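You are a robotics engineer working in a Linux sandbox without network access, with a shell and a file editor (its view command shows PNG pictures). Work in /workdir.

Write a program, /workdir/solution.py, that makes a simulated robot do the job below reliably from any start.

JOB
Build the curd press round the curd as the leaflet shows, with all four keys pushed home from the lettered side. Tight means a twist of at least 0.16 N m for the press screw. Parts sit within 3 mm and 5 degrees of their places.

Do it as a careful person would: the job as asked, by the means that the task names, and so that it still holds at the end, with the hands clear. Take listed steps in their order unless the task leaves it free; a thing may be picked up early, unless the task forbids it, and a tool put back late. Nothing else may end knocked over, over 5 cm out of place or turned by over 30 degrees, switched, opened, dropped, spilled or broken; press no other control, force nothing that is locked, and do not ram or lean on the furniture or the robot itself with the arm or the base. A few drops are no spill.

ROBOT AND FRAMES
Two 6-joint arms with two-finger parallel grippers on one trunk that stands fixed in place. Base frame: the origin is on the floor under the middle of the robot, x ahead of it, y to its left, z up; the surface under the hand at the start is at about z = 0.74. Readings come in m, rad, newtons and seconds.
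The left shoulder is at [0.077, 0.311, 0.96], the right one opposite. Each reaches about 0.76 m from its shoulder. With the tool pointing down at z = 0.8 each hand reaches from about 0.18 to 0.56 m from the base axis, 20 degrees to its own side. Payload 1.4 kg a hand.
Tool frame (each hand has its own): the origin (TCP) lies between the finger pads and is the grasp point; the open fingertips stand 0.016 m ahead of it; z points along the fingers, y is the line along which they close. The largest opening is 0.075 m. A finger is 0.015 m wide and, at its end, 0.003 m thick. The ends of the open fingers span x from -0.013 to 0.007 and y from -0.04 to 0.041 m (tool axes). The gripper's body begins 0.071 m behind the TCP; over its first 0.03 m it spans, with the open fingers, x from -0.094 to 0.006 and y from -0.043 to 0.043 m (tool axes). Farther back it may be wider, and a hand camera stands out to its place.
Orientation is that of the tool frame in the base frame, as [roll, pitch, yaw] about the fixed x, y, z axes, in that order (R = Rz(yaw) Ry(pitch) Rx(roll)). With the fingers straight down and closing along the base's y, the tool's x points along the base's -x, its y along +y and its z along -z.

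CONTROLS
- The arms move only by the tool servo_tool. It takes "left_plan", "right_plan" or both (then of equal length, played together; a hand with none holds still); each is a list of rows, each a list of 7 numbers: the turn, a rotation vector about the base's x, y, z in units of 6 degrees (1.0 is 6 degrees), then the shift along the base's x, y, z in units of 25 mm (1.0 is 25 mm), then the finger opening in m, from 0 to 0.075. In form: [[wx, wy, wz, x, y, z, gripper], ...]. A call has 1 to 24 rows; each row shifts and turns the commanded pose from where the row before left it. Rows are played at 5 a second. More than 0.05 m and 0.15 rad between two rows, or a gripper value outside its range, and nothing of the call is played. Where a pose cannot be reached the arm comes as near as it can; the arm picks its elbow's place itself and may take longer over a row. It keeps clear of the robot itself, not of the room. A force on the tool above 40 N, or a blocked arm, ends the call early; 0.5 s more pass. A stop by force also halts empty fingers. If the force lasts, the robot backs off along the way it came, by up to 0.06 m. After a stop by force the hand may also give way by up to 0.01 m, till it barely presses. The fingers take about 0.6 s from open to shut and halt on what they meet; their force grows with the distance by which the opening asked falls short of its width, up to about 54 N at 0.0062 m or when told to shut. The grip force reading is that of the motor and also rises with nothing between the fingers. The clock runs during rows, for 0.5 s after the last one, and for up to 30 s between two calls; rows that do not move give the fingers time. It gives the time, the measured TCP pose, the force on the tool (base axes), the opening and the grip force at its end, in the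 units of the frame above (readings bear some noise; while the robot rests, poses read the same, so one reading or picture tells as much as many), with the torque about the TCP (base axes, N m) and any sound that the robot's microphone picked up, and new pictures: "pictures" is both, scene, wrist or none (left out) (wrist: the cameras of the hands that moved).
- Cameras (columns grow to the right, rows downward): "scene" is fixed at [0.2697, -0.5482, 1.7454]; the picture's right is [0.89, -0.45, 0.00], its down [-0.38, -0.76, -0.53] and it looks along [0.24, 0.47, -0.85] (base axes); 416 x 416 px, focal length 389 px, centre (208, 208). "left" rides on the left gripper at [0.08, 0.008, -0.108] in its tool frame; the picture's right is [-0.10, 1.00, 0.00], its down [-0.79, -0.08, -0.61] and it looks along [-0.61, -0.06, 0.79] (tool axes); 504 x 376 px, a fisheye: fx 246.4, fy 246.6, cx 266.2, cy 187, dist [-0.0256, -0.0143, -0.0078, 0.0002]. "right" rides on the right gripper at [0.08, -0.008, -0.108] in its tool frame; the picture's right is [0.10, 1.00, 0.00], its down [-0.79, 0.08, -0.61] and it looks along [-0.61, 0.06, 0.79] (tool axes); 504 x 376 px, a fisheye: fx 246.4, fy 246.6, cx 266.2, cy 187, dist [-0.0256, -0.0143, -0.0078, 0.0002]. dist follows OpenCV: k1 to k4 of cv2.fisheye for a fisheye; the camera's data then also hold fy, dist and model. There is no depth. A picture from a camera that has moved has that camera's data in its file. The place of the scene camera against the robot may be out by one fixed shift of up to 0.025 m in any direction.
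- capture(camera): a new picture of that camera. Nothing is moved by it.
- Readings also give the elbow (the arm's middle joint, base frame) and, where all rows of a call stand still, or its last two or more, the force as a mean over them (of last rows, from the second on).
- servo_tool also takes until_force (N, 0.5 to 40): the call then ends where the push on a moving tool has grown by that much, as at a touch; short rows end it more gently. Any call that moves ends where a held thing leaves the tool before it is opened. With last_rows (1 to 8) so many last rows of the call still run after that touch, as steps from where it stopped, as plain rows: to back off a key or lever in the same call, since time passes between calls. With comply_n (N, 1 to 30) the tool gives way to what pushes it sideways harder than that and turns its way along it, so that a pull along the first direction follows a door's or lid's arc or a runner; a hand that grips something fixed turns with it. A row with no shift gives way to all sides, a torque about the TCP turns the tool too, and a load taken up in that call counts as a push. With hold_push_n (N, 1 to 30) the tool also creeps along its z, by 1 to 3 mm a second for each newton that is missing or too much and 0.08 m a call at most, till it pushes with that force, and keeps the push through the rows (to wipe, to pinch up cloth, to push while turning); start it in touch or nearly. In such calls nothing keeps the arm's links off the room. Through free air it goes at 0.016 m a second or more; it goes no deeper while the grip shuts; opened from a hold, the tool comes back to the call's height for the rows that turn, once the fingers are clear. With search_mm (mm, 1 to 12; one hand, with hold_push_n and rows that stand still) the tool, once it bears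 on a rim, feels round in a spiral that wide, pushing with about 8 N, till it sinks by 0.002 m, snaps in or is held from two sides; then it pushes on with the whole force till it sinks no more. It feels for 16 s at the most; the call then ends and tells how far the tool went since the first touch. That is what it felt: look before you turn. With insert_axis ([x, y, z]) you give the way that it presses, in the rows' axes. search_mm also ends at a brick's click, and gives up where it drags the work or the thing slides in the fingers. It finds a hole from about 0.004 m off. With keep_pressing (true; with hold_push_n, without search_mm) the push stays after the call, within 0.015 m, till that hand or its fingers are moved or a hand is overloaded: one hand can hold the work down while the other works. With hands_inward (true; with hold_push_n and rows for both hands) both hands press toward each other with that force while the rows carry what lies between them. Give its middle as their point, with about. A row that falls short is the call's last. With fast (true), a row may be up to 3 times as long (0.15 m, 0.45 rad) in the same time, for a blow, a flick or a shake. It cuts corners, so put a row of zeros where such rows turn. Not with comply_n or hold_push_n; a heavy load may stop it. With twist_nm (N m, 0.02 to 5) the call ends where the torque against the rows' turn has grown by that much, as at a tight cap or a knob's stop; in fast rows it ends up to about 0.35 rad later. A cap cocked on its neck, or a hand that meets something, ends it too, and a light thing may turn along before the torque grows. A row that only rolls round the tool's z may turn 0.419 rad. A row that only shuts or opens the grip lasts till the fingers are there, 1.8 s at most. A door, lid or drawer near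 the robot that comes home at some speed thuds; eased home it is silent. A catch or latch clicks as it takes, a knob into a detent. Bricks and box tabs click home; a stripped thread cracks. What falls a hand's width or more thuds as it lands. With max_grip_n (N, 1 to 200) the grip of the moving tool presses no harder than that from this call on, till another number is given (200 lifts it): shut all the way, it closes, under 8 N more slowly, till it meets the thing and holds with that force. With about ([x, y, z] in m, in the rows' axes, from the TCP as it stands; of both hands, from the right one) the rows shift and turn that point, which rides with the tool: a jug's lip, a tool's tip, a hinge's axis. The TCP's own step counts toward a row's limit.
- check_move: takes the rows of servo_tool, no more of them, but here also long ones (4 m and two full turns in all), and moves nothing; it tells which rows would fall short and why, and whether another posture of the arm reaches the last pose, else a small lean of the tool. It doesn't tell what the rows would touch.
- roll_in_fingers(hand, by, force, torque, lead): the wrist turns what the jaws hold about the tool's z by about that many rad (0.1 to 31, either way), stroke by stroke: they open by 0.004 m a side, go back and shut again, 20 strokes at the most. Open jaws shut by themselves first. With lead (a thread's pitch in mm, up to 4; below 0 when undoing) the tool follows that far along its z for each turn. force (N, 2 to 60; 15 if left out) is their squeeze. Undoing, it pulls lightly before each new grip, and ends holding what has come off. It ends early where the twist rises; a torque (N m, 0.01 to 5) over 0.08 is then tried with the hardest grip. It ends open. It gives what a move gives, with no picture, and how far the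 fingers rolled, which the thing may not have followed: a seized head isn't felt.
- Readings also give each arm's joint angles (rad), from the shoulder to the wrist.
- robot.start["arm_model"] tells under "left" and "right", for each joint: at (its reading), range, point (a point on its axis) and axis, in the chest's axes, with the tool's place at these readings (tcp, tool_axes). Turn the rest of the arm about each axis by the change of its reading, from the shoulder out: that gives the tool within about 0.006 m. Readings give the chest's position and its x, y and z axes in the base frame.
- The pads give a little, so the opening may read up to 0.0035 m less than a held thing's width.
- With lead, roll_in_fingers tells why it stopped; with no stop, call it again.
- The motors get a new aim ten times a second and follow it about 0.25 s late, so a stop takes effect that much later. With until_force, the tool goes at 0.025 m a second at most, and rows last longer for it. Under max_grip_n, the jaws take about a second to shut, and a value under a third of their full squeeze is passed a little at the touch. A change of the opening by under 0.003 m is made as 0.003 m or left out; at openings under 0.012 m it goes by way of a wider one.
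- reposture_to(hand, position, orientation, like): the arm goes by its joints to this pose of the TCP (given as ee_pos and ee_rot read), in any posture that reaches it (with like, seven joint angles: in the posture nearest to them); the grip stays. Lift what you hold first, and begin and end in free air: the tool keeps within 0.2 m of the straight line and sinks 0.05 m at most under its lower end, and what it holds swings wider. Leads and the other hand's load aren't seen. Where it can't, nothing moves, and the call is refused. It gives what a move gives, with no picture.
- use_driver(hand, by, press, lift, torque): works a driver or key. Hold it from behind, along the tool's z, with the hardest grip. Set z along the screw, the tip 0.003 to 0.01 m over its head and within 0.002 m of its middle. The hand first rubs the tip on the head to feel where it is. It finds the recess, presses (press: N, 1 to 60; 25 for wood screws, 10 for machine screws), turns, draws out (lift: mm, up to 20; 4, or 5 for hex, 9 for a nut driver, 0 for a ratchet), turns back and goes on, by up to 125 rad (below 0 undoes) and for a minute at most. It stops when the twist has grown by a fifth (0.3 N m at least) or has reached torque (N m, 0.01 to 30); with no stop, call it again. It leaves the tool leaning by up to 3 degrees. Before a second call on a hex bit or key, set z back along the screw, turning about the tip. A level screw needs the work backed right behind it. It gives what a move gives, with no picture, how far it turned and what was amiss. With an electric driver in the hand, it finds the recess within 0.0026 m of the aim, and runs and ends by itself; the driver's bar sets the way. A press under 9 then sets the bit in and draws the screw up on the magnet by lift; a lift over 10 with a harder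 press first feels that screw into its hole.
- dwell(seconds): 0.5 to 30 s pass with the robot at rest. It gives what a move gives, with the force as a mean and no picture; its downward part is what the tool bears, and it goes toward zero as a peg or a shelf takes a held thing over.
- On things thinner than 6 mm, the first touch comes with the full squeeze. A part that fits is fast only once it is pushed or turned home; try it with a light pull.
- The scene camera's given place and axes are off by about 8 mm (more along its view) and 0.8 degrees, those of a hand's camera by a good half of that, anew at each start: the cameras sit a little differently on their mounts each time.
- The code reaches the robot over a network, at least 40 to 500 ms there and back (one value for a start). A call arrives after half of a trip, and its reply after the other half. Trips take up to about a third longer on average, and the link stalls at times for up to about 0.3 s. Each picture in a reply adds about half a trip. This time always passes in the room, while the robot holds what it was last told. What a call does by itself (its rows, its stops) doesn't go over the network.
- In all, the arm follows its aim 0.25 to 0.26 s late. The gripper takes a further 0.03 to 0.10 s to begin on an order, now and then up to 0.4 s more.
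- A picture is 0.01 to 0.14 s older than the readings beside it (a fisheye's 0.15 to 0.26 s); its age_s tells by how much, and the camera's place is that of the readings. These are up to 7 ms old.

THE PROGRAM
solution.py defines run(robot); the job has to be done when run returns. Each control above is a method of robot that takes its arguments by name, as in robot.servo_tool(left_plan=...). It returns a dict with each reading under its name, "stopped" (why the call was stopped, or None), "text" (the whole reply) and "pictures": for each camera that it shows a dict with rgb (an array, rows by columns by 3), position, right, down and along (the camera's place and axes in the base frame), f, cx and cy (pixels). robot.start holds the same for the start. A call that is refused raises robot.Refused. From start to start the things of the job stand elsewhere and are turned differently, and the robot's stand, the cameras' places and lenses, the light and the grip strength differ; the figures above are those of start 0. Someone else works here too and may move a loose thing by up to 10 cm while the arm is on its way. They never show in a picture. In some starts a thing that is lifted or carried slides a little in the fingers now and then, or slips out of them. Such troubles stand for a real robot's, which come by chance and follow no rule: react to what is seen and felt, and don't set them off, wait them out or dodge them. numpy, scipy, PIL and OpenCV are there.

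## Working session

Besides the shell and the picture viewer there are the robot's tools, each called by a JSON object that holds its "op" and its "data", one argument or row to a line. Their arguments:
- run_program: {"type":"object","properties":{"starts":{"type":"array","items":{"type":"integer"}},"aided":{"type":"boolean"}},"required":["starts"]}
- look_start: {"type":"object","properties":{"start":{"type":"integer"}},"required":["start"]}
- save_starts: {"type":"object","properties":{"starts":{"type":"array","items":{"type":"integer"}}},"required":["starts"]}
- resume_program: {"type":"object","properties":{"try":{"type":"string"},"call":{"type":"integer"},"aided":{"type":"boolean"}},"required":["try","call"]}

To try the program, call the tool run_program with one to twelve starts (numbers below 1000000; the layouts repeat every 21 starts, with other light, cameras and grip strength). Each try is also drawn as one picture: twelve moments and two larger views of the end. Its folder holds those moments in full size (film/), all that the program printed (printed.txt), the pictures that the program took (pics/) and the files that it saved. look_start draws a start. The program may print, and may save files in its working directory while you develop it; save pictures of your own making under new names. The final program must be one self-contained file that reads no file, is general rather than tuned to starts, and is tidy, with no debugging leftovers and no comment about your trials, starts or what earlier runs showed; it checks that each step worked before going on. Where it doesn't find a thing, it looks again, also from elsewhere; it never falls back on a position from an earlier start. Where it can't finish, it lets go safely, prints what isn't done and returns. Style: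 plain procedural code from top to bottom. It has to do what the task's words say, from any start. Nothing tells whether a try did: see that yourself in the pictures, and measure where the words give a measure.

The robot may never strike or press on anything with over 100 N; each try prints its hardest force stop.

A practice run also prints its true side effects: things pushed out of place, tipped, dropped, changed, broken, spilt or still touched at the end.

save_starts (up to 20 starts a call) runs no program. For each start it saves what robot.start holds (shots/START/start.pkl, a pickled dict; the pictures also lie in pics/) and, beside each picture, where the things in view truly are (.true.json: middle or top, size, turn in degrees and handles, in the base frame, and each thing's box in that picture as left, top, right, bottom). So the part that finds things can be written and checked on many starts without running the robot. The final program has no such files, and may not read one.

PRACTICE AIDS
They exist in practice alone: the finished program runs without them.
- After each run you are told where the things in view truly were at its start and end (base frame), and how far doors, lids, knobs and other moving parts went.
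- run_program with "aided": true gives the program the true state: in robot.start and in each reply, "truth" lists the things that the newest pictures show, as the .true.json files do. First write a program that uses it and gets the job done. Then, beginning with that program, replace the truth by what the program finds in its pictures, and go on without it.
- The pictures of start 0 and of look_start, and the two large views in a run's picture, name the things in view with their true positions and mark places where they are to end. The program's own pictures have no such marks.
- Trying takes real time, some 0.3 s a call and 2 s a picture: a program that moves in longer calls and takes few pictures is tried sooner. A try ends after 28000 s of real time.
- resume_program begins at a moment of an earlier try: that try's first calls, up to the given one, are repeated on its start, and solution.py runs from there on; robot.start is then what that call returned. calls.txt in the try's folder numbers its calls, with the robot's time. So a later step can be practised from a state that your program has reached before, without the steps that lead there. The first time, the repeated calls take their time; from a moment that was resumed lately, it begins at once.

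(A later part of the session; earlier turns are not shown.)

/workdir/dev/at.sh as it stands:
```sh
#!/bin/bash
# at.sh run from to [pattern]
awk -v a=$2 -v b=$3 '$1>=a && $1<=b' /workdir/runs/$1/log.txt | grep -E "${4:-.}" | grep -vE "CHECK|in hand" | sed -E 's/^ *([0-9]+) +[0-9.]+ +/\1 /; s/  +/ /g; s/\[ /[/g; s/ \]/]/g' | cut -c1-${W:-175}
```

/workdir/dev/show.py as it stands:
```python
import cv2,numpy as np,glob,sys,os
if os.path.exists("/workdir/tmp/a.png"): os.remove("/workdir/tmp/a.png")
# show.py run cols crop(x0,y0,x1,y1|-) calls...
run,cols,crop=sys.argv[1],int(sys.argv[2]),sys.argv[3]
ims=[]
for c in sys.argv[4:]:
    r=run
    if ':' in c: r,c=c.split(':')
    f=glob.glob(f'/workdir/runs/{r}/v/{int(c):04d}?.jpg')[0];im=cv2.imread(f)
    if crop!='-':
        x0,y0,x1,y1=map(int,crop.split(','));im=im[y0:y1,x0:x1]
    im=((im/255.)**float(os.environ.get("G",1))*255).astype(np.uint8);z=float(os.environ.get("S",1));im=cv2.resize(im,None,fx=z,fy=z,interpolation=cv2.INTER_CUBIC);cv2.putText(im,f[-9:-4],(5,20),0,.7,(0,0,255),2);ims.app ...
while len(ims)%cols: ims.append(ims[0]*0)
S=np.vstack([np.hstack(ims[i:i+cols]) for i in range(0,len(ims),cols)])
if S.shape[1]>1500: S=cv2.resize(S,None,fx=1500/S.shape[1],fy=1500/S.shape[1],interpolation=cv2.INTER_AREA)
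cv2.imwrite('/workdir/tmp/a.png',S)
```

```bash
cd /workdir && cat src/i_grasp.py; grep -n "def where\|def foot\|def rel" -A14 dev/hook.py | head -60
```

```text
# ---------------------------------------------------------------- choosing a grasp

PAD_POINT = 10 * MM
OPENING_ROOM = 9 * MM


def pinches(points, axes, width, leans=range(-48, 49, 6), skews=(0,), top=1000, cost=0.0):
    """Tool poses in a part's frame that close along the axes at the points (x, y, z in mm, and a cost), at many leans.

    A skewed tool comes at the part askew, with a wider span, and the part rights itself between the closing fingers.
    """
    axis, point, flip, lean, skew = map(np.array, zip(*itertools.product(axes, points, BOTH, leans, skews)))
    closing, down = axis * flip[:, None], np.where(np.abs(axis[:, 2:]) > 0.9, Y, -Z)
    R = np.stack([np.cross(closing, down), closing, down], -1) @ ry(lean * DEG)
    tool, gripped = (frame(point[:, :3] * MM, axes) @ frame(-PAD_POINT * Z) for axes in (R @ rx(skew * DEG), R))
    bite = top - (carry(tool, [[0, s * width * MM / 2, 16 * MM] for s in BOTH])[..., 2] / MM).max(1)
    cost = cost + point[:, 3] + np.abs(skew) / 15 + np.maximum(8 - bite, 0) / 8
    span = width + 6 * np.ceil(np.abs(skew) / 12)
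    return tuple(column[bite > 3] for column in (tool, gripped, np.full(len(R), width * MM), span * MM, cost))


def grasp_table(*groups):
    tool, gripped, width, span, cost = map(np.concatenate, zip(*groups))
    return SimpleNamespace(tool=tool, gripped=gripped, width=width, span=span, cost=cost)


def some_of(table, rows):
    return SimpleNamespace(**{name: column[rows] for name, column in vars(table).items()})


def unhindered(form, table):
    """Those of the grasps with which a part stays clear of the gripper's body."""
    body = gripper_balls(WIDE)
    body = body[body[:, 2] < -60 * MM]
    return some_of(table, clearance(carry(table.tool, body[:, :3]), body[:, 3], [(form, np.eye(4))], floor=-1) > 3 * MM)


ALL_ROUND = rz(np.arange(12) * np.pi / 12) @ Y
SKEWS = range(-24, 25, 6)
STEEP = range(-78, 79, 6)
KEY_GRASPS = grasp_table(pinches([(0, y, z, abs(y + 11) / 20 + (z - 2) / 10) for y in (-11, -15, -19) for z in (2, 4, 6)], [X], 16, STEEP))
GRASPS = {
    "base": grasp_table(pinches([(x, 0, -4, abs(x) / 15) for x in (0, -12, 12)], [Y], 60.4, skews=(0, -8, 8))),
    "plate": grasp_table(pinches([(x, 0, z, abs(x) / 40) for x in (0, -15, 15, -30, 30) for z in (12, 13)], [Y], 57, skews=SKEWS, top=12)),
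    "curd": grasp_table(pinches([(x, 0, z, abs(x) / 12 + (z - 20) / 20) for x in (0, -8, 8) for z in (20, 28)], [Y], 54, skews=SKEWS, top=40)),
    "side board": grasp_table(pinches([(x, 0, z, abs(x) / 50 + abs(z - 68) / 30) for x in (0, -25, 25) for z in (64, 68, 70, 72)], [Y], 14, skews=SKEWS, top=74)),
    "end board": grasp_table(pinches([(0, y, z, abs(y) / 25 + abs(z - 56) / 30) for y in (0, -12, 12) for z in (52, 56, 58, 60)], [X], 10, skews=SKEWS, top=62)),
    "follower": grasp_table(pinches([(0, 0, 22, 0), (0, 0, 26, 0.3)], ALL_ROUND, 32)),
    "pad": grasp_table(pinches([(0, 0, z, (z - 15) / 6) for z in (15, 17, 19)], ALL_ROUND, 18, STEEP),
                       pinches([(0, 4, z, 0.3) for z in (9.5, 13)], [X], 18, STEEP), pinches([(0, y, 9.5, 0.5) for y in (2, 4.5)], [Z], 19, range(108, 253, 6))),
    "upright": unhindered(UPRIGHT, grasp_table(pinches([(0, 0, z, abs(z - 100) / 100) for z in (70, 85, 100, 115, 125)], [Y], 26, range(-90, 91, 3)))),
    "long key": KEY_GRASPS,
    "short key": KEY_GRASPS,
    "beam": grasp_table(pinches([(x, 0, z, abs(x) / 50 + (z - 11) / 40) for x in (0, -20, 20, -40, 40) for z in (11, 15, 19)], [Y], 40, skews=SKEWS, top=22)),
    "screw": grasp_table(pinches([(0, 0, 57, 0)], [Y], 14), pinches([(0, 0, 55, 0)], [X], 56, range(-126, 127, 6), (0, -12, 12), cost=0.2),
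                         pinches([(0, y, 12, 1.5) for y in (-2, 2)], [X], 14.2, (-99, -90, -81, 81, 90, 99)))}


def opening_for(width):
    return min(width + OPENING_ROOM, WIDE)


def rate_poses(arm, T, width, solids, rated):
    """Lower the marks in rated by how cramped the arm is with the tool at T; minus infinity where it cannot be there."""
    live = np.isfinite(rated)
    marks = np.full(rated.shape, -np.inf)
    for size in np.unique(width):
        some = live & (width == size)
        q = posture(arm, T[some])
        free = leeway(q)
        room = np.full(len(q), -1.0)
        room[free > 0.03] = arm_room(arm, q[free > 0.03], opening_for(size), solids)
        marks[some] = np.where(room > -1 * MM, -np.maximum(5 * np.maximum(0.2 - free, 0), np.maximum(1 - room / (5 * MM), 0) ** 2), -np.inf)
    return np.minimum(rated, marks)


def ways_out(T):
    """Three directions in which the hand may leave a pose: backward, slanting and upward."""
    return np.array([unit(-T[..., :3, 2] * (1 - share) + Z * share) for share in (0, 0.5, 1)])


def rate_visit(arm, T, width, solids, rated):
    """Rate tool poses that the open hand has to get to or leave, for each of its ways out."""
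    rated = rate_poses(arm, T, width, solids, rated)
    marks = np.array([rated - 0.02 * i for i in range(3)])
    for (i, way), distance in itertools.product(enumerate(ways_out(T)), (15 * MM, 45 * MM)):
        marks[i] = rate_poses(arm, shifted(T, way * distance), width, solids, marks[i])
    return marks


def rate_pick(arm, table, T, solids, way=Z):
    """Marks for taking a thing that lies at T with each grasp, and drawing it out along way."""
    tools = T @ table.tool
    marks = rate_poses(arm, shifted(tools, 25 * MM * way), table.span, [], np.where(tools[..., 2, 2] < -0.3, 0.0, -np.inf))
    return rate_visit(arm, tools, table.span, solids, marks) - table.cost / 2 - 0.3 * (1 + tools[..., 2, 2])


def rate_place(arm, table, T, before, solids):
    """Marks for bringing a thing by way of the poses before to T with each grasp, and leaving it there."""
    tools = T @ table.gripped
    marks = np.zeros(tools.shape[:-2])
    for U in (*before, T):
        marks = rate_poses(arm, U @ table.gripped, table.width - OPENING_ROOM, solids, marks)
    return rate_visit(arm, tools, table.width, solids, marks) - table.cost / 2 - 0.3 * (1 + tools[..., 2, 2])


def seat_for(thing, on, place, R, way=-Z, depth=5, lead=(0, 0, 0), slant=(0, 0, 0), shoves=(), rest=0, drop=0, cost=0.0):
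    """A place (mm) for a part on another (None: the room): how it is turned, and the way and depth that it goes in.

    With a lead, the part is offered that far aside and slanted by so many degrees, so that one corner, its toe,
    goes in first; the shoves (N), one after the other, take the toe into the seat's corner.
    With a rest, the hand lets go so many mm short of the place and then pokes the part home; with a drop, it lets it fall that far.
    """
    local, aside = frame((np.array(place) - rest * way) * MM, R), np.array(lead) * MM
    corners = carry(local, corners_of(thing.form.boxes).reshape(-1, 3))
    front = corners[corners @ way > (corners @ way).max() - 0.5 * MM]
    middle, half = (front.max(0) + front.min(0)) / 2, np.ptp(front, axis=0) / 2
    return Node(on=on, local=local, way=way, depth=(depth - rest) * MM, rest=rest * MM, drop=drop * MM, cost=cost, aside=aside,
                slant=np.sign(aside) * slant * DEG, shoves=[-np.sign(aside) * shove for shove in shoves],
                toe=carry(inv(local), middle - np.sign(aside) * half), foot=carry(inv(local), middle), sole=carry(inv(local), front))


def moved_seat(seat, by):
    """The seat as if it lay elsewhere; its mouth moves only sideways."""
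    return Node(**{**vars(seat), "local": shifted(seat.local, by), "depth": seat.depth + by @ seat.way})


def seat_pose(seat):
    return pose_of(seat.on) @ seat.local


def seat_way(seat):
    return pose_of(seat.on)[:3, :3] @ seat.way


def entry_pose(seat, deep, aside=0.0, slanted=0.0):
    """The pose of a part whose toe has gone deep past the seat's mouth, with shares of the seat's lead and slant."""
    local = pivot(carry(seat.local, seat.toe), np.cross(seat.way, seat.slant * slanted)) @ seat.local
    return pose_of(seat.on) @ shifted(local, seat.way * (deep - seat.depth) + seat.aside * aside)


def misfit(thing, seat):
    """How far a part is short of its seat, how far beside its line, and how much it is turned from it."""
    T, home, way = pose_of(thing), seat_pose(seat), seat_way(seat)
    off = carry(home, seat.foot) - carry(T, seat.foot)
    angle = np.arccos(min(1.0, abs(T[:3, 2] @ home[:3, 2]))) if thing.name in ("pad", "screw") else norm(gap(T, home)[:3])
    return off @ way, norm(off - way * (off @ way)), angle


def sunk(thing, seat, point):
    """How far a point of a part's sole has gone past the mouth of its seat."""
    return seat.depth - (carry(seat_pose(seat), point) - carry(pose_of(thing), point)) @ seat_way(seat)


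def engaged(thing, seat):
    """Whether a part is already some way into a seat."""
    short, beside, angle = misfit(thing, seat)
    return seat.on is not None and short < seat.depth - 6 * MM and beside < 3 * MM and angle < 8 * DEG


def rate_seat(arm, thing, table, seat, solids):
    entry = [entry_pose(seat, -15 * MM, 1, 1), entry_pose(seat, 0, 1, 1), entry_pose(seat, 0), entry_pose(seat, seat.depth / 2)]
    before = [pose_of(thing)] if engaged(thing, seat) else entry
    return rate_place(arm, table, seat_pose(seat), before, solids).max(0) - seat.cost


def free_spots(thing, solids):
    """Poses in which a thing could be put down on the level, clear of everything else. The stubby pad may be let go aslant."""
    form, rng, count = thing.form, np.random.default_rng(thing.detours + len(thing.misses)), 3000
    rests = np.array([R for R, _, _ in thing.kind.rests if form is not SCREW or R is not FLAT])
    R = rz(rng.uniform(0, 2 * np.pi, count)) @ rests[rng.integers(len(rests), size=count)]
    R = turn(rng.uniform(-1, 1, (count, 3)) * 15 * DEG * (form is PAD)) @ R
    middles = rng.uniform([0.34, -0.48, 0], [0.58, 0.48, 0], (count, 3))
    middles[::3, :2] = carry(thing.origin, middle_of(form))[:2] + rng.normal(0, 30 * MM, (count // 3, 2))
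    spots = frame(middles, R) @ frame(-middle_of(form))
    points = carry(spots, form.points[::max(1, len(form.points) // 60)])
    heights = np.array([ground((points + 6 * MM * way).reshape(-1, 3)).reshape(points.shape[:2]) for way in (X, -X, Y, -Y)])
    level = (np.ptp(heights, axis=(0, 2)) == 0) & (points[..., 0].min(1) > 0.29) & (np.abs(points[..., 1]).max(1) < 0.56)
    lifts = (heights[0, :, :1] - points[..., 2].min(1, keepdims=True)) * Z
    clear = clearance(points + lifts[:, None] + 14 * MM * Z, 0, solids) > 12 * MM
    return shifted(spots, lifts)[level & clear]


def rate_stopovers(thing, spots, seats, solids):
    """For each spot, the mark of the best way on from there to one of the seats, if need be by way of a spot that is much like it."""
    table, marks = GRASPS[thing.name], np.full(len(spots), -6.0)
    if thing.form is PAD:
        spots = np.array([pad_at_rest(T) for T in spots])
    for arm in job.arms if seats else ():
        place = np.max([rate_seat(arm, thing, table, seat, solids) for seat in seats], 0)
        rows = best_rows(place)
        marks = np.maximum(marks, (rate_pick(arm, some_of(table, rows), spots[:, None], solids).max(0) + place[rows]).max(1, initial=-np.inf))
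    return np.maximum(marks, (marks - 2 - np.linalg.norm(spots[:, None] - spots, axis=(2, 3))).max(1))


def plan_move(thing, seats):
    """The best arm and grasp to take a thing to one of the seats; else to a stopover or a free spot, to take it anew there.

    Grasps like those that have missed count for less, and so does each further detour.
    """
    solids, options = obstacles(thing), [(-np.inf, None, 0, None)]
    if thing.parent in job.arms:
        arms, picks = [thing.parent], [np.zeros(1)]
        table = grasp_table((inv(thing.local)[None], inv(thing.local)[None], [thing.parent.grip_width], [thing.parent.grip_width], [0.0]))
        options.append((-20, thing.parent, 0, seat_for(thing, None, thing.origin[:3, 3] / MM, thing.origin[:3, :3])))
    else:
        arms, table = job.arms, GRASPS[thing.name]
        thing.origin, thing.awkward = pose_of(thing), False
        missed = sum(np.exp(-np.square((pose_of(thing) @ table.tool - T) * [2, 2, 2, 50]).sum((1, 2))) for T in thing.misses)
        picks = [rate_pick(arm, table, pose_of(thing), solids, -seat_way(thing.seat) if thing.seat else Z).max(0) - missed for arm in arms]
    detours = [(seat, rate_stopovers(thing, seat_pose(seat)[None], seats, solids)[0] - 0.7) for seat in thing.stopovers if not engaged(thing, seat)]
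    for (arm, pick), (seat, onward) in itertools.product(zip(arms, picks), [] if thing.awkward else [(seat, 0) for seat in seats] + detours):
        rows = np.flatnonzero(np.isfinite(pick))
        if len(rows):
            marks = pick[rows] + rate_seat(arm, thing, some_of(table, rows), seat, solids) + onward
            options.append((marks.max(), arm, rows[marks.argmax()], seat))
    spots, toll = None, 0.5 + 0.4 * max(0, thing.detours - 1)
    for batch, enough in enumerate((-1.3, -2.2, -3, -4)):
        if max(option[0] for option in options) > enough + 0.5 - toll - min((seat.cost for seat in seats), default=0):
            break
        spots = free_spots(thing, solids) if spots is None else spots
        some = spots[120 * batch:120 * batch + 120]
        onward = rate_stopovers(thing, some, seats, solids) if len(some) else some
        for arm, pick in zip(arms, picks):
            rows = best_rows(pick)
            if len(rows) and len(some):
                marks = rate_place(arm, some_of(table, rows), some[:, None], [shifted(some[:, None], 20 * MM * Z)], solids).max(0)
                marks += pick[rows] + onward[:, None] - toll
                k, i = np.unravel_index(marks.argmax(), marks.shape)
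                options.append((marks[k, i], arm, rows[i], seat_for(thing, None, some[k, :3, 3] / MM, some[k, :3, :3])))
    mark, arm, row, seat = max(options, key=lambda option: option[0])
    if arm is None:
        lose(thing, f"no hand can take the {thing.name} to its place")
    return SimpleNamespace(mark=mark, arm=arm, grasp=some_of(table, [row]), seat=seat)


def best_rows(marks, count=30):
    """The best few grasps, and a spread of the others that are possible."""
    order = np.argsort(-marks)[:np.isfinite(marks).sum()]
    return np.unique(np.r_[order[:count // 2], order[:len(order) // 2 + 1:max(1, len(order) // count)]])


FINGERTIPS = np.array([(x, s * y, z) for x, y, z in ((-6.3, 1.5, 14.2), (7.5, 2, 16.3), (8, 6.3, -12.7), (-41, 2, -26)) for s in BOTH]) * MM
KEY_END = -22 * MM * Y


def plan_poke(key, seat):
    """The arm, and its tool's pose when the key is home, for pushing the key with shut fingertips while the camera sees it from the side."""
    way, end = seat_way(seat), carry(seat_pose(seat), KEY_END)
    swing, lean, roll = np.array(list(itertools.product(range(-45, 46, 15), range(15, 66, 10), range(-180, 180, 15)))).T
    R = aim(np.arctan2(way[1], way[0]) / DEG + swing, lean, roll)
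    shares = np.exp((way @ R) @ FINGERTIPS.T / (1.5 * MM))
    tips = shares @ FINGERTIPS / shares.sum(1, keepdims=True)
    tools, options = frame(end, R) @ frame(-tips), []
    for arm in job.arms:
        marks = np.where(tips[:, 2] > 13.5 * MM, 0.0, -np.inf)
        for back in np.linspace(-4 * MM, misfit(key, seat)[0] + 15 * MM, 3):
            marks = rate_poses(arm, shifted(tools, -back * way), np.full(len(R), -OPENING_ROOM), obstacles(key), marks)
        marks -= (unit(carry(tools, arm.camera.local[:3, 3]) - end - 25 * MM * way) @ way) ** 2 + 0.3 * (1 - way @ R[:, :, 2].T)
        options.append((marks.max(), arm, tools[marks.argmax()]))
    mark, arm, T = max(options, key=lambda option: option[0])
    if not np.isfinite(mark):
        raise Trouble(f"no hand can push the {key.name} home")
    return arm, T
105:def rel(thing, seat):
106-    e = gap(seat_pose(seat) @ frame(seat.foot), pose_of(thing) @ frame(seat.foot)); R = pose_of(seat.on)[:3, :3].T
107-    return f'foot {(R @ e[3:] / MM).round(1)} rot {(R @ e[:3] / DEG).round(1)}'
108-def bear(arm, point, *stages):
109-    thing = arm.held; _bear(arm, point, *stages); seat = getattr(D, 'seat', None)
110-    if seat is None: return
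111-    toe = pose_of(seat.on)[:3, :3].T @ (carry(pose_of(thing), seat.toe) - carry(seat_pose(seat), seat.toe)) / MM
112-    say(' ', sys._getframe(1).f_code.co_name, len(stages), rel(thing, seat), f'toe {toe.round(1)}' * bool(np.allclose(point, seat.toe)), 'F', (pose_of(seat.on)[:3, :3].T @ (stages[-1][1] * np.ones(3))).round(1))
113-def sits(thing, seat):
114-    b = rel(thing, seat); D.ag = []; r = _sits(thing, seat); say('fits', r, b, np.round(D.ag, 2), '->', rel(thing, seat)); return r
115-_agree = agreement
116-def agreement(thing, T):
117-    r = _agree(thing, T); D.ag.append(r); return r
118-def is_in(thing, seat):
119-    r = _isin(thing, seat); say('is_in', r, rel(thing, seat)); return r
```

```bash
cd /workdir && W=170 dev/at.sh 023_start2 590 684 "plan|PRINT|look|fingers|find|fits|TEXT" | grep -v "base .*T?$" | head -90
```

```text
591 look r base 0.75/499/1 d0.7,0.1 | short 0.80/146/0 d0.2,0.6 T [-99.2 -15.9 126.5] est [-99.6 -15.7 126.7] tilt 92 yaw 0.0
592 look l base 0.91/205/1 d0.2,0.0 | short 0.72/91/2 d0.2,1.5 T [-99.2 -15.9 126.5] est [-99.5 -15.5 126.9] tilt 92 yaw 0.0
592 fits True foot [-0.6 -2.4 0.3] rot [-1.2 -0.1 -0.1] [] -> foot [-0.6 -2.4 0.3] rot [-1.2 -0.1 -0.1]
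595 look r base 0.91/407/2 d1.0,0.1 | short 0.66/164/1 d0.3,0.4 T [-99.2 -15.8 126.5] est [-99.5 -15.3 126.9] tilt 92 yaw 0.0
596 look l base 0.89/200/1 d0.2,0.0 | short 0.71/91/0 d0.0,0.3 T [-99.2 -15.8 126.5] est [-99.5 -15.3 126.9] tilt 92 yaw 0.0
601 look r base 0.96/186/1 d0.4,0.2 | short 0.66/167/2 d1.2,1.1 T [-99.5 -11. 126.5] est [-99.9 -10.3 126.4] tilt 92 yaw 0.0
602 look l base 0.89/192/1 d0.2,0.0 | short 0.75/92/2 d0.6,0.6 T [-99.5 -11. 126.5] est [-99.7 -10.4 126.9] tilt 92 yaw 0.0
602 fits True foot [-0.4 -0.6 0.5] rot [-1.5 -0.3 -0.4] [] -> foot [-0.4 -0.6 0.5] rot [-1.5 -0.3 -0.4]
602 plan screw right -2.54 staging pt [0. 2. 12.] lean 6 skew 0 seat [398. -213. 752.]
604 look r screw 0.60/169/15 d6.2,2.0 T d[-3. 11. 5.] tilt 90 yaw 62.0
606 look r screw 0.60/206/5 d1.1,1.5 T d[-3. 11. 5.] tilt 90 yaw 62.0
608 fingers r 0.0 -> 14.3 F 54.3 moved [0.5 -0.4 1.5]
610 look r screw 0.55/74/2 d1.9,1.5 T d[-2. 10. 4.] tilt 91 yaw 61.0
610 plan screw right -1.02 staging pt [-0.3 2.03 10.31] lean 5 skew 0 seat [398. -213. 752.]
612 look r screw 0.54/75/1 d0.4,0.7 T?
618 fingers r 23.2 -> 23.2 F 0.0 moved [0.5 0.1 0.5]
620 look r screw 0.70/225/11 d4.4,13.2 T?
620 fits True foot [-4.9 -0.4 -1.9] rot [8.5 -0. -0.2] [] -> foot [-4.9 -0.4 -1.9] rot [8.5 -0. -0.2]
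620 plan screw right -2.29 direct pt [0. 0. 55.] lean 12 skew 12 seat [420. -26. 888.]
622 look r screw 0.74/393/13 d4.9,1.0 T [50.6 -182.1 -32.5] est [50.6 -181.2 -33.9] tilt 90 yaw 107.0
624 look r screw 0.75/456/1 d0.3,1.0 T [50.6 -182.1 -32.5] est [50.5 -181.2 -33.9] tilt 90 yaw 107.0
627 PRINT Trying again: the fingers do not get round the screw
629 find screw False 0.54 False
631 find screw True 0.67 [422. -214. 751.]
631 plan screw right -2.49 direct pt [0. 0. 55.] lean 8 skew 0 seat [420. -25. 888.]
633 look r screw 0.74/378/0 d0.7,0.7 T?
635 look r screw 0.72/440/1 d0.6,0.2 T?
638 PRINT Trying again: the fingers do not get round the screw
640 find screw True 0.73 [429. -217. 772.]
640 plan screw right -0.03 direct pt [0. 0. 57.] lean 17 skew 0 seat [421. -25. 889.]
642 look r screw! 0.22/260/5 d0.0,0.0 T [50.1 -182.2 -32.5] est [56.5 -183.7 -12.6] tilt 90 yaw 107.0
643 PRINT Trying again: the screw is not where it was
645 look r right 0.93/198/5 d3.0,0.3 | base 0.75/499/2 d0.2,0.1 T [50. -182.3 -32.5] est [56.3 -183.7 -12.6] tilt 90 yaw 107.0
645 find screw False 0.46 False
647 find screw True 0.58 [423. -213. 751.]
647 plan screw right -2.57 staging pt [0. 2. 12.] lean 8 skew 0 seat [411. -154. 752.]
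649 look r screw 0.75/221/1 d0.9,0.9 T?
651 look r screw 0.74/226/1 d0.9,0.4 T?
653 fingers r 0.0 -> 14.6 F 53.3 moved [-0.9 0.2 -1.]
655 look r screw 0.65/76/0 d0.7,0.5 T?
655 plan screw right -1.02 staging pt [0.03 0.16 13.34] lean 10 skew 0 seat [411. -154. 752.]
657 look r screw 0.53/76/1 d0.5,0.5 T [47.7 -149.8 -12.5] est [46.8 -149.9 -13.3] tilt 89 yaw 48.0
661 fingers r 23.2 -> 23.6 F 0.1 moved [0.6 0.3 1.7]
663 look r screw 0.59/214/18 d4.1,15.1 T [50.2 -151.2 -29.5] est [49.5 -150.7 -31.4] tilt 104 yaw 48.0
663 fits True foot [-0.5 0.3 -0.4] rot [10.5 9.1 -0.8] [] -> foot [-0.5 0.3 -0.4] rot [10.5 9.1 -0.8]
663 plan screw right -2.67 staging pt [0. 0. 55.] lean 3 skew 0 seat [418. -148. 752.]
666 look r screw 0.60/337/2 d1.0,1.6 T?
668 look r screw 0.59/368/1 d0.2,0.6 T?
671 fingers r 0.0 -> 55.5 F 54.0 moved [0.6 0.4 -0.1]
673 look r screw 0.73/315/2 d0.5,1.7 T?
673 plan screw right -1.58 staging pt [0.04 -1.04 55.31] lean 2 skew 0 seat [389. -136. 752.]
675 look r screw 0.52/315/1 d0.4,0.5 T [7.7 -146.9 -13.4] est [7.2 -145.4 -13.9] tilt 92 yaw 14.0
680 fingers r 65.0 -> 65.4 F 0.0 moved [0. -0. 0.]
682 look r screw 0.55/339/3 d2.6,5.1 T [7.9 -147.9 -32.4] est [6.6 -146.9 -34.7] tilt 90 yaw 14.0
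682 fits True foot [-1.3 -0.3 -1.4] rot [-0.8 9.9 0.1] [] -> foot [-1.3 -0.3 -1.4] rot [-0.8 9.9 0.1]
682 PRINT The press is not finished: the screw could not be put in its place. Not in place: screw. The screw is not tightened.
```

```bash
cd /workdir && W=170 dev/at.sh 023_start2 603 641 "move|push|rest|fingers" | head -50; W=170 dev/at.sh 023_start10 681 745 "plan|PRINT|screw|fingers" | cut -c1-150; G=.7 S=1 python3 dev/show.py 023_start2 3 - 604 606 620 622 624 631
```

```text
603 move r at [486. -494. 817.] len 472 err [-0.3 1. -0.2] w 22.9
605 move r at [492. -501. 791.] len 32 err [1. -1.1 2.1] w 22.9
607 move r at [490. -502. 770.] len 20 err [-1.7 0. -0.3] w 22.9
608 fingers r 0.0 -> 14.3 F 54.3 moved [0.5 -0.4 1.5]
609 move r at [489. -501. 792.] len 25 err [-1.5 0.7 -4.1] w 14.3
611 move r at [407. -214. 785.] len 301 err [0. -1.5 1.5] w 14.3
613 move r at [407. -213. 776.] len 14 err [-0.3 -0.3 2.] w 14.3
615 push 1 foot [1.1 0.6 2.2] rot [0. -0.3 -0.2] toe [1.1 0.6 2.2] F [0. 0. 0.]
616 push 7 foot [-2.9 -1.3 -2.7] rot [-0. 0.6 -0.1] toe [-2.9 -1.3 -2.7] F [0. 0. -1.5]
617 rest_in 2 foot [-3. -1.3 -3.9] rot [-0. 0.9 0.] toe [-3. -1.3 -3.9] F [0. 0. -1.5]
618 fingers r 23.2 -> 23.2 F 0.0 moved [0.5 0.1 0.5]
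619 move r at [401. -213. 805.] len 45 err [0.2 0.5 -0.4] w 23.2
621 move r at [459. -207. 806.] len 57 err [0.7 0.8 2.6] w 71.0
623 move r at [452. -209. 777.] len 28 err [0.7 1. -1.] w 71.0
625 move r at [448. -211. 766.] len 17 err [-0. 0.6 4.9] w 71.0
626 move r at [448. -211. 765.] len 5 err [0.6 0.6 4.5] w 71.0
627 move r at [459. -209. 799.] len 40 err [-0.2 -1.6 -4.7] w 71.0
627 PRINT Trying again: the fingers do not get round the screw
628 move r at [404. -126. 995.] len 223 err [0.8 -1.6 -2.2] w 75.0
630 move r at [330. -291. 968.] len 180 err [1. 0.5 -0.8] w 75.0
632 move r at [445. -222. 806.] len 212 err [-1.2 -1.2 1.3] w 64.8
634 move r at [446. -217. 779.] len 28 err [0.1 -0. 0.9] w 64.8
636 move r at [448. -214. 764.] len 19 err [2.5 -0.2 3.4] w 65.1
637 move r at [448. -215. 764.] len 4 err [2.4 -0.3 3.2] w 64.8
638 move r at [441. -220. 797.] len 42 err [-5.9 0.6 -8.5] w 64.8
638 PRINT Trying again: the fingers do not get round the screw
639 move r at [431. -149. 999.] len 214 err [4.9 2.2 0.2] w 75.0
641 move r at [425. -204. 850.] len 158 err [-3.4 -2.5 0.5] w 23.2
681 ===== 17 screw
681 plan screw right -1.77 staging pt [0. 0. 55.] lean 31 skew 0 seat [548. -288. 762.]
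683 look r screw 0.56/310/58 d3.4,7.8 T?
685 look r screw 0.63/308/1 d0.5,0.5 T?
688 fingers r 0.0 -> 55.2 F 54.4 moved [-0. -0.2 0.1]
690 look r screw 0.67/253/0 d0.5,0.4 T?
690 plan screw right -1.26 staging pt [-0.09 -0.13 55.52] lean 33 skew 0 seat [548. -288. 762.]
691 PRINT Trying again: the screw slipped out of the fingers
693 find screw False 0.0 False
695 find screw False 0.53 False
697 find screw True 0.57 [451. -358. 761.]
697 plan screw right -2.47 staging pt [0. 2. 12.] lean 6 skew 0 seat [371. -200. 762.]
699 look r screw 0.66/383/9 d1.5,3.5 T?
701 look r screw 0.70/447/2 d0.9,1.5 T?
704 fingers r 0.0 -> 14.6 F 54.6 moved [0.5 0.2 0.2]
706 look r screw 0.62/522/2 d0.6,1.1 T?
706 plan screw right -0.99 staging pt [0.06 1.68 12.65] lean 5 skew 0 seat [490. -385. 762.]
708 look r screw 0.62/525/4 d0.4,1.2 T?
712 fingers r 23.2 -> 23.5 F 0.1 moved [0.2 -0.1 -0.1]
714 look r screw 0.58/473/6 d2.1,7.9 T?
714 plan screw right -1.33 direct pt [0. 0. 55.] lean 5 skew 12 seat [430. -3. 889.]
717 look r screw 0.49/420/43 d1.0,18.3 T?
717 PRINT Trying again: the screw lies otherwise than was thought
717 plan screw right -1.07 direct pt [0. 0. 55.] lean 6 skew 0 seat [430. -3. 889.]
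719 look r screw 0.71/391/5 d1.3,2.3 T?
721 look r screw 0.65/460/6 d0.8,1.3 T?
724 PRINT Trying again: the fingers do not get round the screw
726 find screw True 0.76 [464. -338. 783.]
726 plan screw right -0.06 direct pt [0. 0. 57.] lean 26 skew 0 seat [430. -3. 889.]
728 look r screw! 0.32/340/8 d0.0,0.0 T?
729 PRINT Trying again: the screw is not where it was
731 find screw True 0.56 [491. -357. 761.]
731 plan screw right -2.45 direct pt [0. 0. 55.] lean 13 skew 12 seat [431. -3. 889.]
733 look r screw 0.64/384/5 d3.2,1.8 T?
735 look r screw 0.58/445/3 d1.0,0.5 T?
737 fingers r 0.0 -> 56.6 F 54.3 moved [-0.2 -0.6 -1.1]
739 look r screw 0.59/449/39 d1.6,5.9 T?
739 plan screw right -0.25 direct pt [-0.23 1.08 54.83] lean 11 skew 0 seat [431. -3. 889.]
743 look r base! 0.00/0/0 d0.0,0.0 | uprigh! 0.44/131/0 d0.0,0.0 | screw 0.61/445/6 d0.7,0.8 T?
744 look l base 0.92/405/1 d0.3,0.1 | screw 0.58/232/2 d0.6,0.8 T?
```

View /workdir/tmp/a.png

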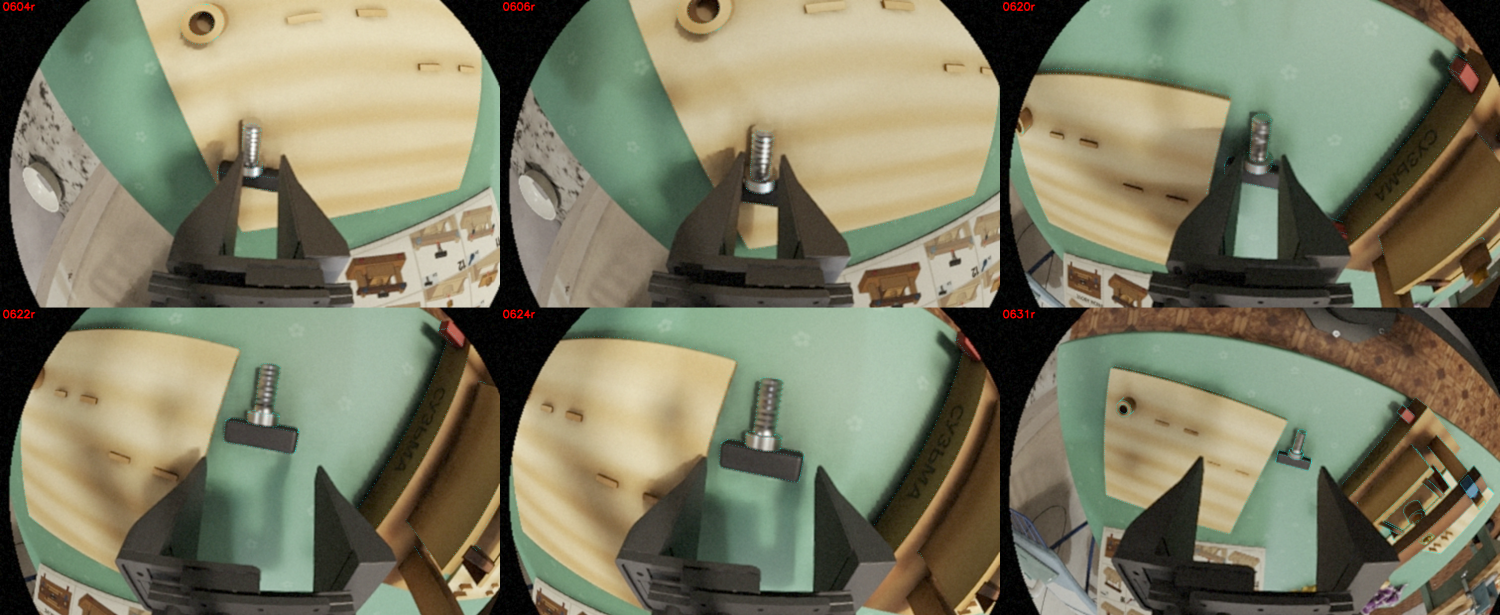

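```bash
cd /workdir && W=150 dev/at.sh 023_start10 712 725 | head -20; W=150 dev/at.sh 023_start17 586 596 | tail -14;  W=150 dev/at.sh 023_start14 592 600; G=.7 S=1 python3 dev/show.py 023_start10 3 - 714 717 719 721 726 737
```

```text
712 fingers r 23.2 -> 23.5 F 0.1 moved [0.2 -0.1 -0.1]
713 move r at [491. -385. 815.] len 45 err [0. 0.7 -2.5] w 23.5
714 look r screw 0.58/473/6 d2.1,7.9 T?
714 fits True foot [2.4 -1. -0.8] rot [2.1 -12. 2.2] [] -> foot [2.4 -1. -0.8] rot [2.1 -12. 2.2]
714 plan screw right -1.33 direct pt [0. 0. 55.] lean 5 skew 12 seat [430. -3. 889.]
716 move r at [486. -328. 815.] len 58 err [0. -0.4 -0.7] w 70.8
717 look r screw 0.49/420/43 d1.0,18.3 T?
717 PRINT Trying again: the screw lies otherwise than was thought
717 plan screw right -1.07 direct pt [0. 0. 55.] lean 6 skew 0 seat [430. -3. 889.]
718 move r at [494. -333. 817.] len 10 err [1. 0.3 1.] w 65.0
719 look r screw 0.71/391/5 d1.3,2.3 T?
720 move r at [492. -332. 792.] len 29 err [1.1 0.6 3.4] w 65.0
721 look r screw 0.65/460/6 d0.8,1.3 T?
722 move r at [489. -331. 775.] len 22 err [0.6 0.5 4.3] w 64.7
723 move r at [489. -330. 774.] len 4 err [0.7 1.4 3.9] w 64.7
724 move r at [490. -334. 807.] len 42 err [-2.5 -1.2 -9.3] w 65.0
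724 PRINT Trying again: the fingers do not get round the screw
725 move r at [503. -371. 976.] len 176 err [-0.1 -1.6 -3.7] w 75.0
587 is_in True foot [-0.7 -0.1 0.] rot [-0.4 0.5 -0.4]
587 fits True foot [-0.7 -0.1 0.] rot [-0.4 0.5 -0.4] [] -> foot [-0.7 -0.1 0.] rot [-0.4 0.5 -0.4]
587 ===== 17 screw
587 plan screw right -1.7 direct pt [0. 0. 55.] lean 51 skew 12 seat [425. -12. 888.]
588 move r at [299. -512. 797.] len 480 err [-2. 1.1 -0.] w 71.3
589 look r screw 0.69/256/48 d5.4,12.0 T d[14. -4. 1.] tilt 90 yaw -114.0
590 move r at [323. -516. 778.] len 31 err [-2.7 -0.2 -2.4] w 71.3
591 look r screw 0.67/316/0 d0.4,0.1 T d[13. -4. 1.] tilt 90 yaw -114.0
592 move r at [340. -516. 768.] len 19 err [0. 1. -1.] w 71.3
593 fingers r 0.0 -> 59.2 F 54.9 moved [0.3 0.6 -0.4]
594 fingers r 71.0 -> 71.2 F 0.0 moved [1.4 -1.6 1.7]
595 move r at [303. -514. 798.] len 49 err [1.8 -0.5 1.4] w 71.2
595 PRINT Trying again: the fingers missed the screw
596 move r at [498. -399. 987.] len 296 err [-0.6 -2.3 0.6] w 75.0
592 set_toe 2 foot [-0.1 0.9 12.9] rot [0.3 7.8 0.3] toe [-0.1 1. 12.] F [-0. -0. -0.8]
593 enter 2 foot [3.5 1.8 6.2] rot [0.5 7.1 0.7] toe [3.5 1.8 5.4] F [1.1 0. -1.]
594 STOPPED stopped in row 6 (right hand): the held thing left the tool; the commanded pose is now the measured one
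594 PRINT Trying again: the screw slipped out of the fingers
595 move r at [417. -136. 997.] len 144 err [-3.6 20.4 -4.7] w 74.5
595 PRINT Trying again: the right arm is held up
596 move r at [401. -111. 999.] len 18 err [-2.3 13.1 1.9] w 74.5
597 look r left t 0.81/187/2 d5.9,0.6 | right 0.89/293/17 d5.8,0.4 | base! 0.19/500/4 d0.0,0.0 T?
597 find screw False 0.41 False
598 move r at [328. -284. 968.] len 192 err [-0.9 7.5 -1.5] w 74.5
599 look r left t 0.75/126/3 d2.7,0.3 | base! 0.17/333/1 d0.0,0.0 T [-1.3 -0.2 136.5] est [-3.8 -25. -12.6] tilt 0 yaw -27.0
599 find screw False 0.39 False
600 move r at [364. -315. 995.] len 57 err [-1.6 -1.1 -2.5] w 74.5Traceback (most recent call last):
  File "/workdir/dev/show.py", line 9, in <module>
    f=glob.glob(f'/workdir/runs/{r}/v/{int(c):04d}?.jpg')[0];im=cv2.imread(f)
      ~~~~~~~~~~~~~~~~~~~~~~~~~~~~~~~~~~~~~~~~~~~~~~~~~~~^^^
IndexError: list index out of range
```

View /workdir/tmp/a.png

```text
The path /workdir/tmp/a.png does not exist. Please provide a valid path.
```

```bash
cd /workdir && W=190 dev/at.sh 023_start18 100 215 "plan|PRINT|look|fingers|find|fits|TEXT|=====|enter|toe|rest_in|is_in" | head -80
```

```text
102 look l base 0.79/730/5 d0.5,0.2 | side b 0.74/578/1 d0.5,0.3 T [0.5 -36.2 60.7] est [1.4 -36.1 59.9] tilt 6 yaw 0.0
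103 look r base 0.76/897/2 d0.9,0.1 | side b 0.74/555/5 d1.5,0.6 T [0.5 -36.2 60.7] est [0.9 -35.1 60.7] tilt 6 yaw 0.0
105 look l base 0.82/641/1 d0.5,0.1 | side b 0.72/579/3 d0.5,0.6 T [1.6 -37.9 47.7] est [2. -36.8 47.] tilt 6 yaw 1.0
106 look r base 0.70/833/1 d0.2,0.1 | side b 0.61/729/8 d1.2,0.7 T [1.4 -37. 47.7] est [2.3 -35.8 47.] tilt 6 yaw 1.0
107 set_toe 2 foot [5.4 -1.7 16.4] rot [-4.5 -3.9 0.1] toe [5.6 -2.1 11.1] F [0. 0. -0.8]
108 enter 2 foot [2.2 2.7 9.1] rot [-4. -3.4 -0.4] toe [2.4 2.9 4.5] F [0. 1.3 -1.]
109 enter 2 foot [-0.1 0.5 4.1] rot [-0. -3.4 -0.4] toe [0.1 1. -0.1] F [-1.6 -0. -1.]
110 enter 2 foot [-0.2 1.3 0.3] rot [0.1 0. -0.2] F [0. 0. -1.5]
111 rest_in 2 foot [-0. 1.7 0.3] rot [0. -0. -0.1] F [-0. -0. -1.6]
112 look l base 0.83/625/1 d1.1,0.1 | side b 0.53/445/2 d0.4,0.6 T [-0.1 -37.3 25.7] est [-0.4 -37.4 25.6] tilt 1 yaw 0.0
113 look r base 0.67/592/1 d0.5,0.1 | side b 0.78/511/1 d0.8,0.2 T [-0.1 -37.3 25.7] est [-0.2 -37.3 25.2] tilt 1 yaw 0.0
113 is_in True foot [-0.1 0.4 0.2] rot [0.4 -0. 0.1]
114 fingers l 23.0 -> 23.2 F 0.1 moved [-0. -0.2 -0.]
116 look l base 0.85/638/1 d0.4,0.1 | side b 0.60/614/4 d1.0,1.3 T [-0.1 -37.3 25.7] est [-0.7 -37.7 25.6] tilt 1 yaw 0.0
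117 look r base 0.78/592/0 d0.1,0.0 | side b 0.79/643/4 d0.7,0.7 T [-0.1 -37.3 25.7] est [-0.2 -37.6 25.2] tilt 1 yaw 0.0
117 fits True foot [-0.3 -0.5 0.2] rot [-0.4 0.2 0.3] [] -> foot [-0.2 -0.3 0.1] rot [-0.3 0.1 0.3]
117 ===== 5 side board
117 plan side board left -1.87 staging pt [0. 0. 68.] lean 50 skew 12 seat [446. 420. 750.]
119 look l side b 0.68/498/2 d1.0,0.2 T d[-6. -6. -1.] tilt 0 yaw -90.0
121 look l side b 0.64/547/1 d0.9,0.1 T d[-6. -6. -1.] tilt 0 yaw -90.0
123 fingers l 0.0 -> 13.7 F 55.9 moved [-1.5 1.9 0.3]
125 look l side b 0.68/587/4 d1.4,1.2 T d[-6. -5. 1.] tilt 6 yaw -98.0
125 plan side board left -0.78 staging pt [-0.34 -0.27 66.85] lean 50 skew 0 seat [446. 420. 750.]
127 look l side b 0.76/586/1 d0.8,0.1 T d[-6. -7. -3.] tilt 1 yaw -114.0
129 set_toe 2 foot [4.8 2.3 14.5] rot [1.2 -0.5 -0.5] toe [4.8 2.3 14.5] F [0. 0. 0.]
130 push 1 foot [4.6 2.5 13.5] rot [1.1 -0.5 -0.4] toe [4.6 2.5 13.5] F [0. 0. 0.]
131 push 7 foot [6.6 3. 14.] rot [1. -1.5 0.3] toe [6.6 3. 14.] F [0. 0. -1.5]
132 rest_in 2 foot [4.4 2.6 13.2] rot [0.6 -1. 0.4] toe [4.4 2.6 13.2] F [0. 0. -1.6]
133 fingers l 23.0 -> 23.4 F 0.1 moved [-1.2 0. -0.6]
135 look l side b! 0.18/581/25 d0.0,0.0 T d[-46. 13. -30.] tilt 90 yaw -113.0
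135 PRINT Trying again: the side board is not where it was put
137 look l left t! 0.13/677/26 d0.0,0.0 | base 0.71/877/1 d0.6,0.1 T d[-46. 13. -30.] tilt 90 yaw -113.0
137 find side board False 0.0 False
139 look l left t! 0.24/290/18 d0.0,0.0 | right 0.55/90/1 d1.6,0.2 | base 0.72/347/1 d0.5,0.0 T d[-46. 13. -30.] tilt 90 yaw -113.0
139 find side board False 0.33 False
141 look l left t! 0.14/551/10 d0.0,0.0 | base 0.73/802/1 d0.5,0.1 T d[-46. 13. -30.] tilt 90 yaw -113.0
141 find side board False 0.0 False
143 look l left t! 0.17/337/5 d0.0,0.0 | base 0.73/922/1 d0.5,0.1 T d[-46. 13. -30.] tilt 90 yaw -113.0
143 find side board False 0.0 False
145 look r left t! 0.30/300/3 d0.0,0.0 | base 0.79/852/1 d0.4,0.1 T d[-46. 13. -30.] tilt 90 yaw -113.0
145 find side board False 0.0 False
147 look r left t 0.46/293/15 d4.0,0.8 | right 0.94/512/9 d2.3,0.3 | base 0.71/475/6 d1.4,0.1 T d[-46. 13. -30.] tilt 90 yaw -113.0
147 find side board False 0.26 False
149 look r left t 0.49/199/5 d3.4,0.3 | right 0.84/592/4 d1.8,0.1 | base 0.80/579/11 d1.5,0.2 T d[-46. 13. -30.] tilt 90 yaw -113.0
149 find side board False 0.0 False
151 look r base 0.85/62/0 d0.1,0.0 T d[-46. 13. -30.] tilt 90 yaw -113.0
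151 find side board False 0.0 False
151 PRINT Trying again: the side board is nowhere to be seen
153 look l left t! 0.22/322/11 d0.0,0.0 | base 0.71/579/2 d0.5,0.1 T d[-46. 13. -30.] tilt 90 yaw -113.0
153 find side board False 0.33 False
155 look l left t! 0.10/708/4 d0.0,0.0 | right 0.68/149/1 d3.1,0.2 | base 0.72/832/3 d1.2,0.1 T d[-46. 13. -30.] tilt 90 yaw -113.0
155 find side board False 0.34 False
157 look l left t! 0.11/655/13 d0.0,0.0 | base 0.71/747/1 d0.5,0.1 T d[-46. 13. -30.] tilt 90 yaw -113.0
157 find side board False 0.23 False
159 look l left t! 0.22/294/4 d0.0,0.0 | base 0.74/957/2 d0.6,0.1 T d[-46. 13. -30.] tilt 90 yaw -113.0
159 find side board False 0.22 False
161 look r left t! 0.31/344/28 d0.0,0.0 | base 0.79/856/1 d0.5,0.1 T d[-46. 13. -30.] tilt 90 yaw -113.0
161 find side board False 0.3 False
163 look r left t 0.50/207/7 d3.4,0.5 | base 0.80/546/5 d0.9,0.1 T d[-46. 13. -30.] tilt 90 yaw -113.0
163 find side board False 0.29 False
165 look r base 0.86/249/0 d0.3,0.0 T d[-46. 13. -30.] tilt 90 yaw -113.0
165 find side board False 0.29 False
167 look r left t 0.57/99/1 d1.5,0.2 | base 0.80/421/2 d0.6,0.1 T d[-46. 13. -30.] tilt 90 yaw -113.0
167 find side board False 0.26 False
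167 PRINT Trying again: the side board is nowhere to be seen
169 look l left t! 0.26/296/10 d0.0,0.0 | base 0.83/85/2 d1.7,0.3 T d[-46. 13. -30.] tilt 90 yaw -113.0
169 find side board False 0.34 False
171 look l left t! 0.13/654/12 d0.0,0.0 | base 0.72/762/1 d0.3,0.0 T d[-46. 13. -30.] tilt 90 yaw -113.0
171 find side board False 0.34 False
173 look l left t! 0.11/613/13 d0.0,0.0 | right 0.82/133/1 d3.2,0.3 | base 0.68/623/1 d0.6,0.1 T d[-46. 13. -30.] tilt 90 yaw -113.0
173 find side board False 0.27 False
175 look l left t! 0.31/185/3 d0.0,0.0 | base 0.71/902/2 d0.4,0.1 T d[-46. 13. -30.] tilt 90 yaw -113.0
175 find side board False 0.26 False
177 look r left t! 0.34/312/13 d0.0,0.0 | base 0.79/772/2 d0.5,0.1 T d[-46. 13. -30.] tilt 90 yaw -113.0
177 find side board False 0.29 False
179 look r left t 0.49/243/10 d4.0,0.6 | base 0.80/638/6 d0.9,0.2 T d[-46. 13. -30.] tilt 90 yaw -113.0
179 find side board False 0.3 False
181 look r left t 0.57/292/18 d16.3,1.2 | right 0.52/640/17 d5.1,0.4 | base 0.68/536/127 d11.3,1.0 T d[-46. 13. -30.] tilt 90 yaw -113.0
181 find side board False 0.29 False
183 look r base! 0.80/141/48 d0.0,0.0 T d[-46. 13. -30.] tilt 90 yaw -113.0
```

```bash
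cd /workdir && W=150 dev/at.sh 023_start18 117 135 "move|fingers|TEXT"; G=.8 S=1 python3 dev/show.py 023_start18 3 - 119 121 125 127 135 139
```

```text
118 move l at [623. 410. 859.] len 476 err [-0.3 0. 4.6] w 29.3
120 move l at [628. 429. 836.] len 29 err [-1. -1.2 -0.4] w 29.3
122 move l at [633. 443. 824.] len 20 err [-0.1 -0.2 -1.] w 29.3
123 fingers l 0.0 -> 13.7 F 55.9 moved [-1.5 1.9 0.3]
124 move l at [631. 445. 842.] len 25 err [-0.1 -0.1 -7.5] w 13.3
126 move l at [442. 414. 850.] len 192 err [-0.1 0.9 6.2] w 13.3
128 move l at [444. 412. 837.] len 18 err [1.8 -0.2 3.6] w 13.3
133 fingers l 23.0 -> 23.4 F 0.1 moved [-1.2 0. -0.6]
134 move l at [428. 382. 860.] len 45 err [-1.7 -0.8 -4.7] w 23.4
```

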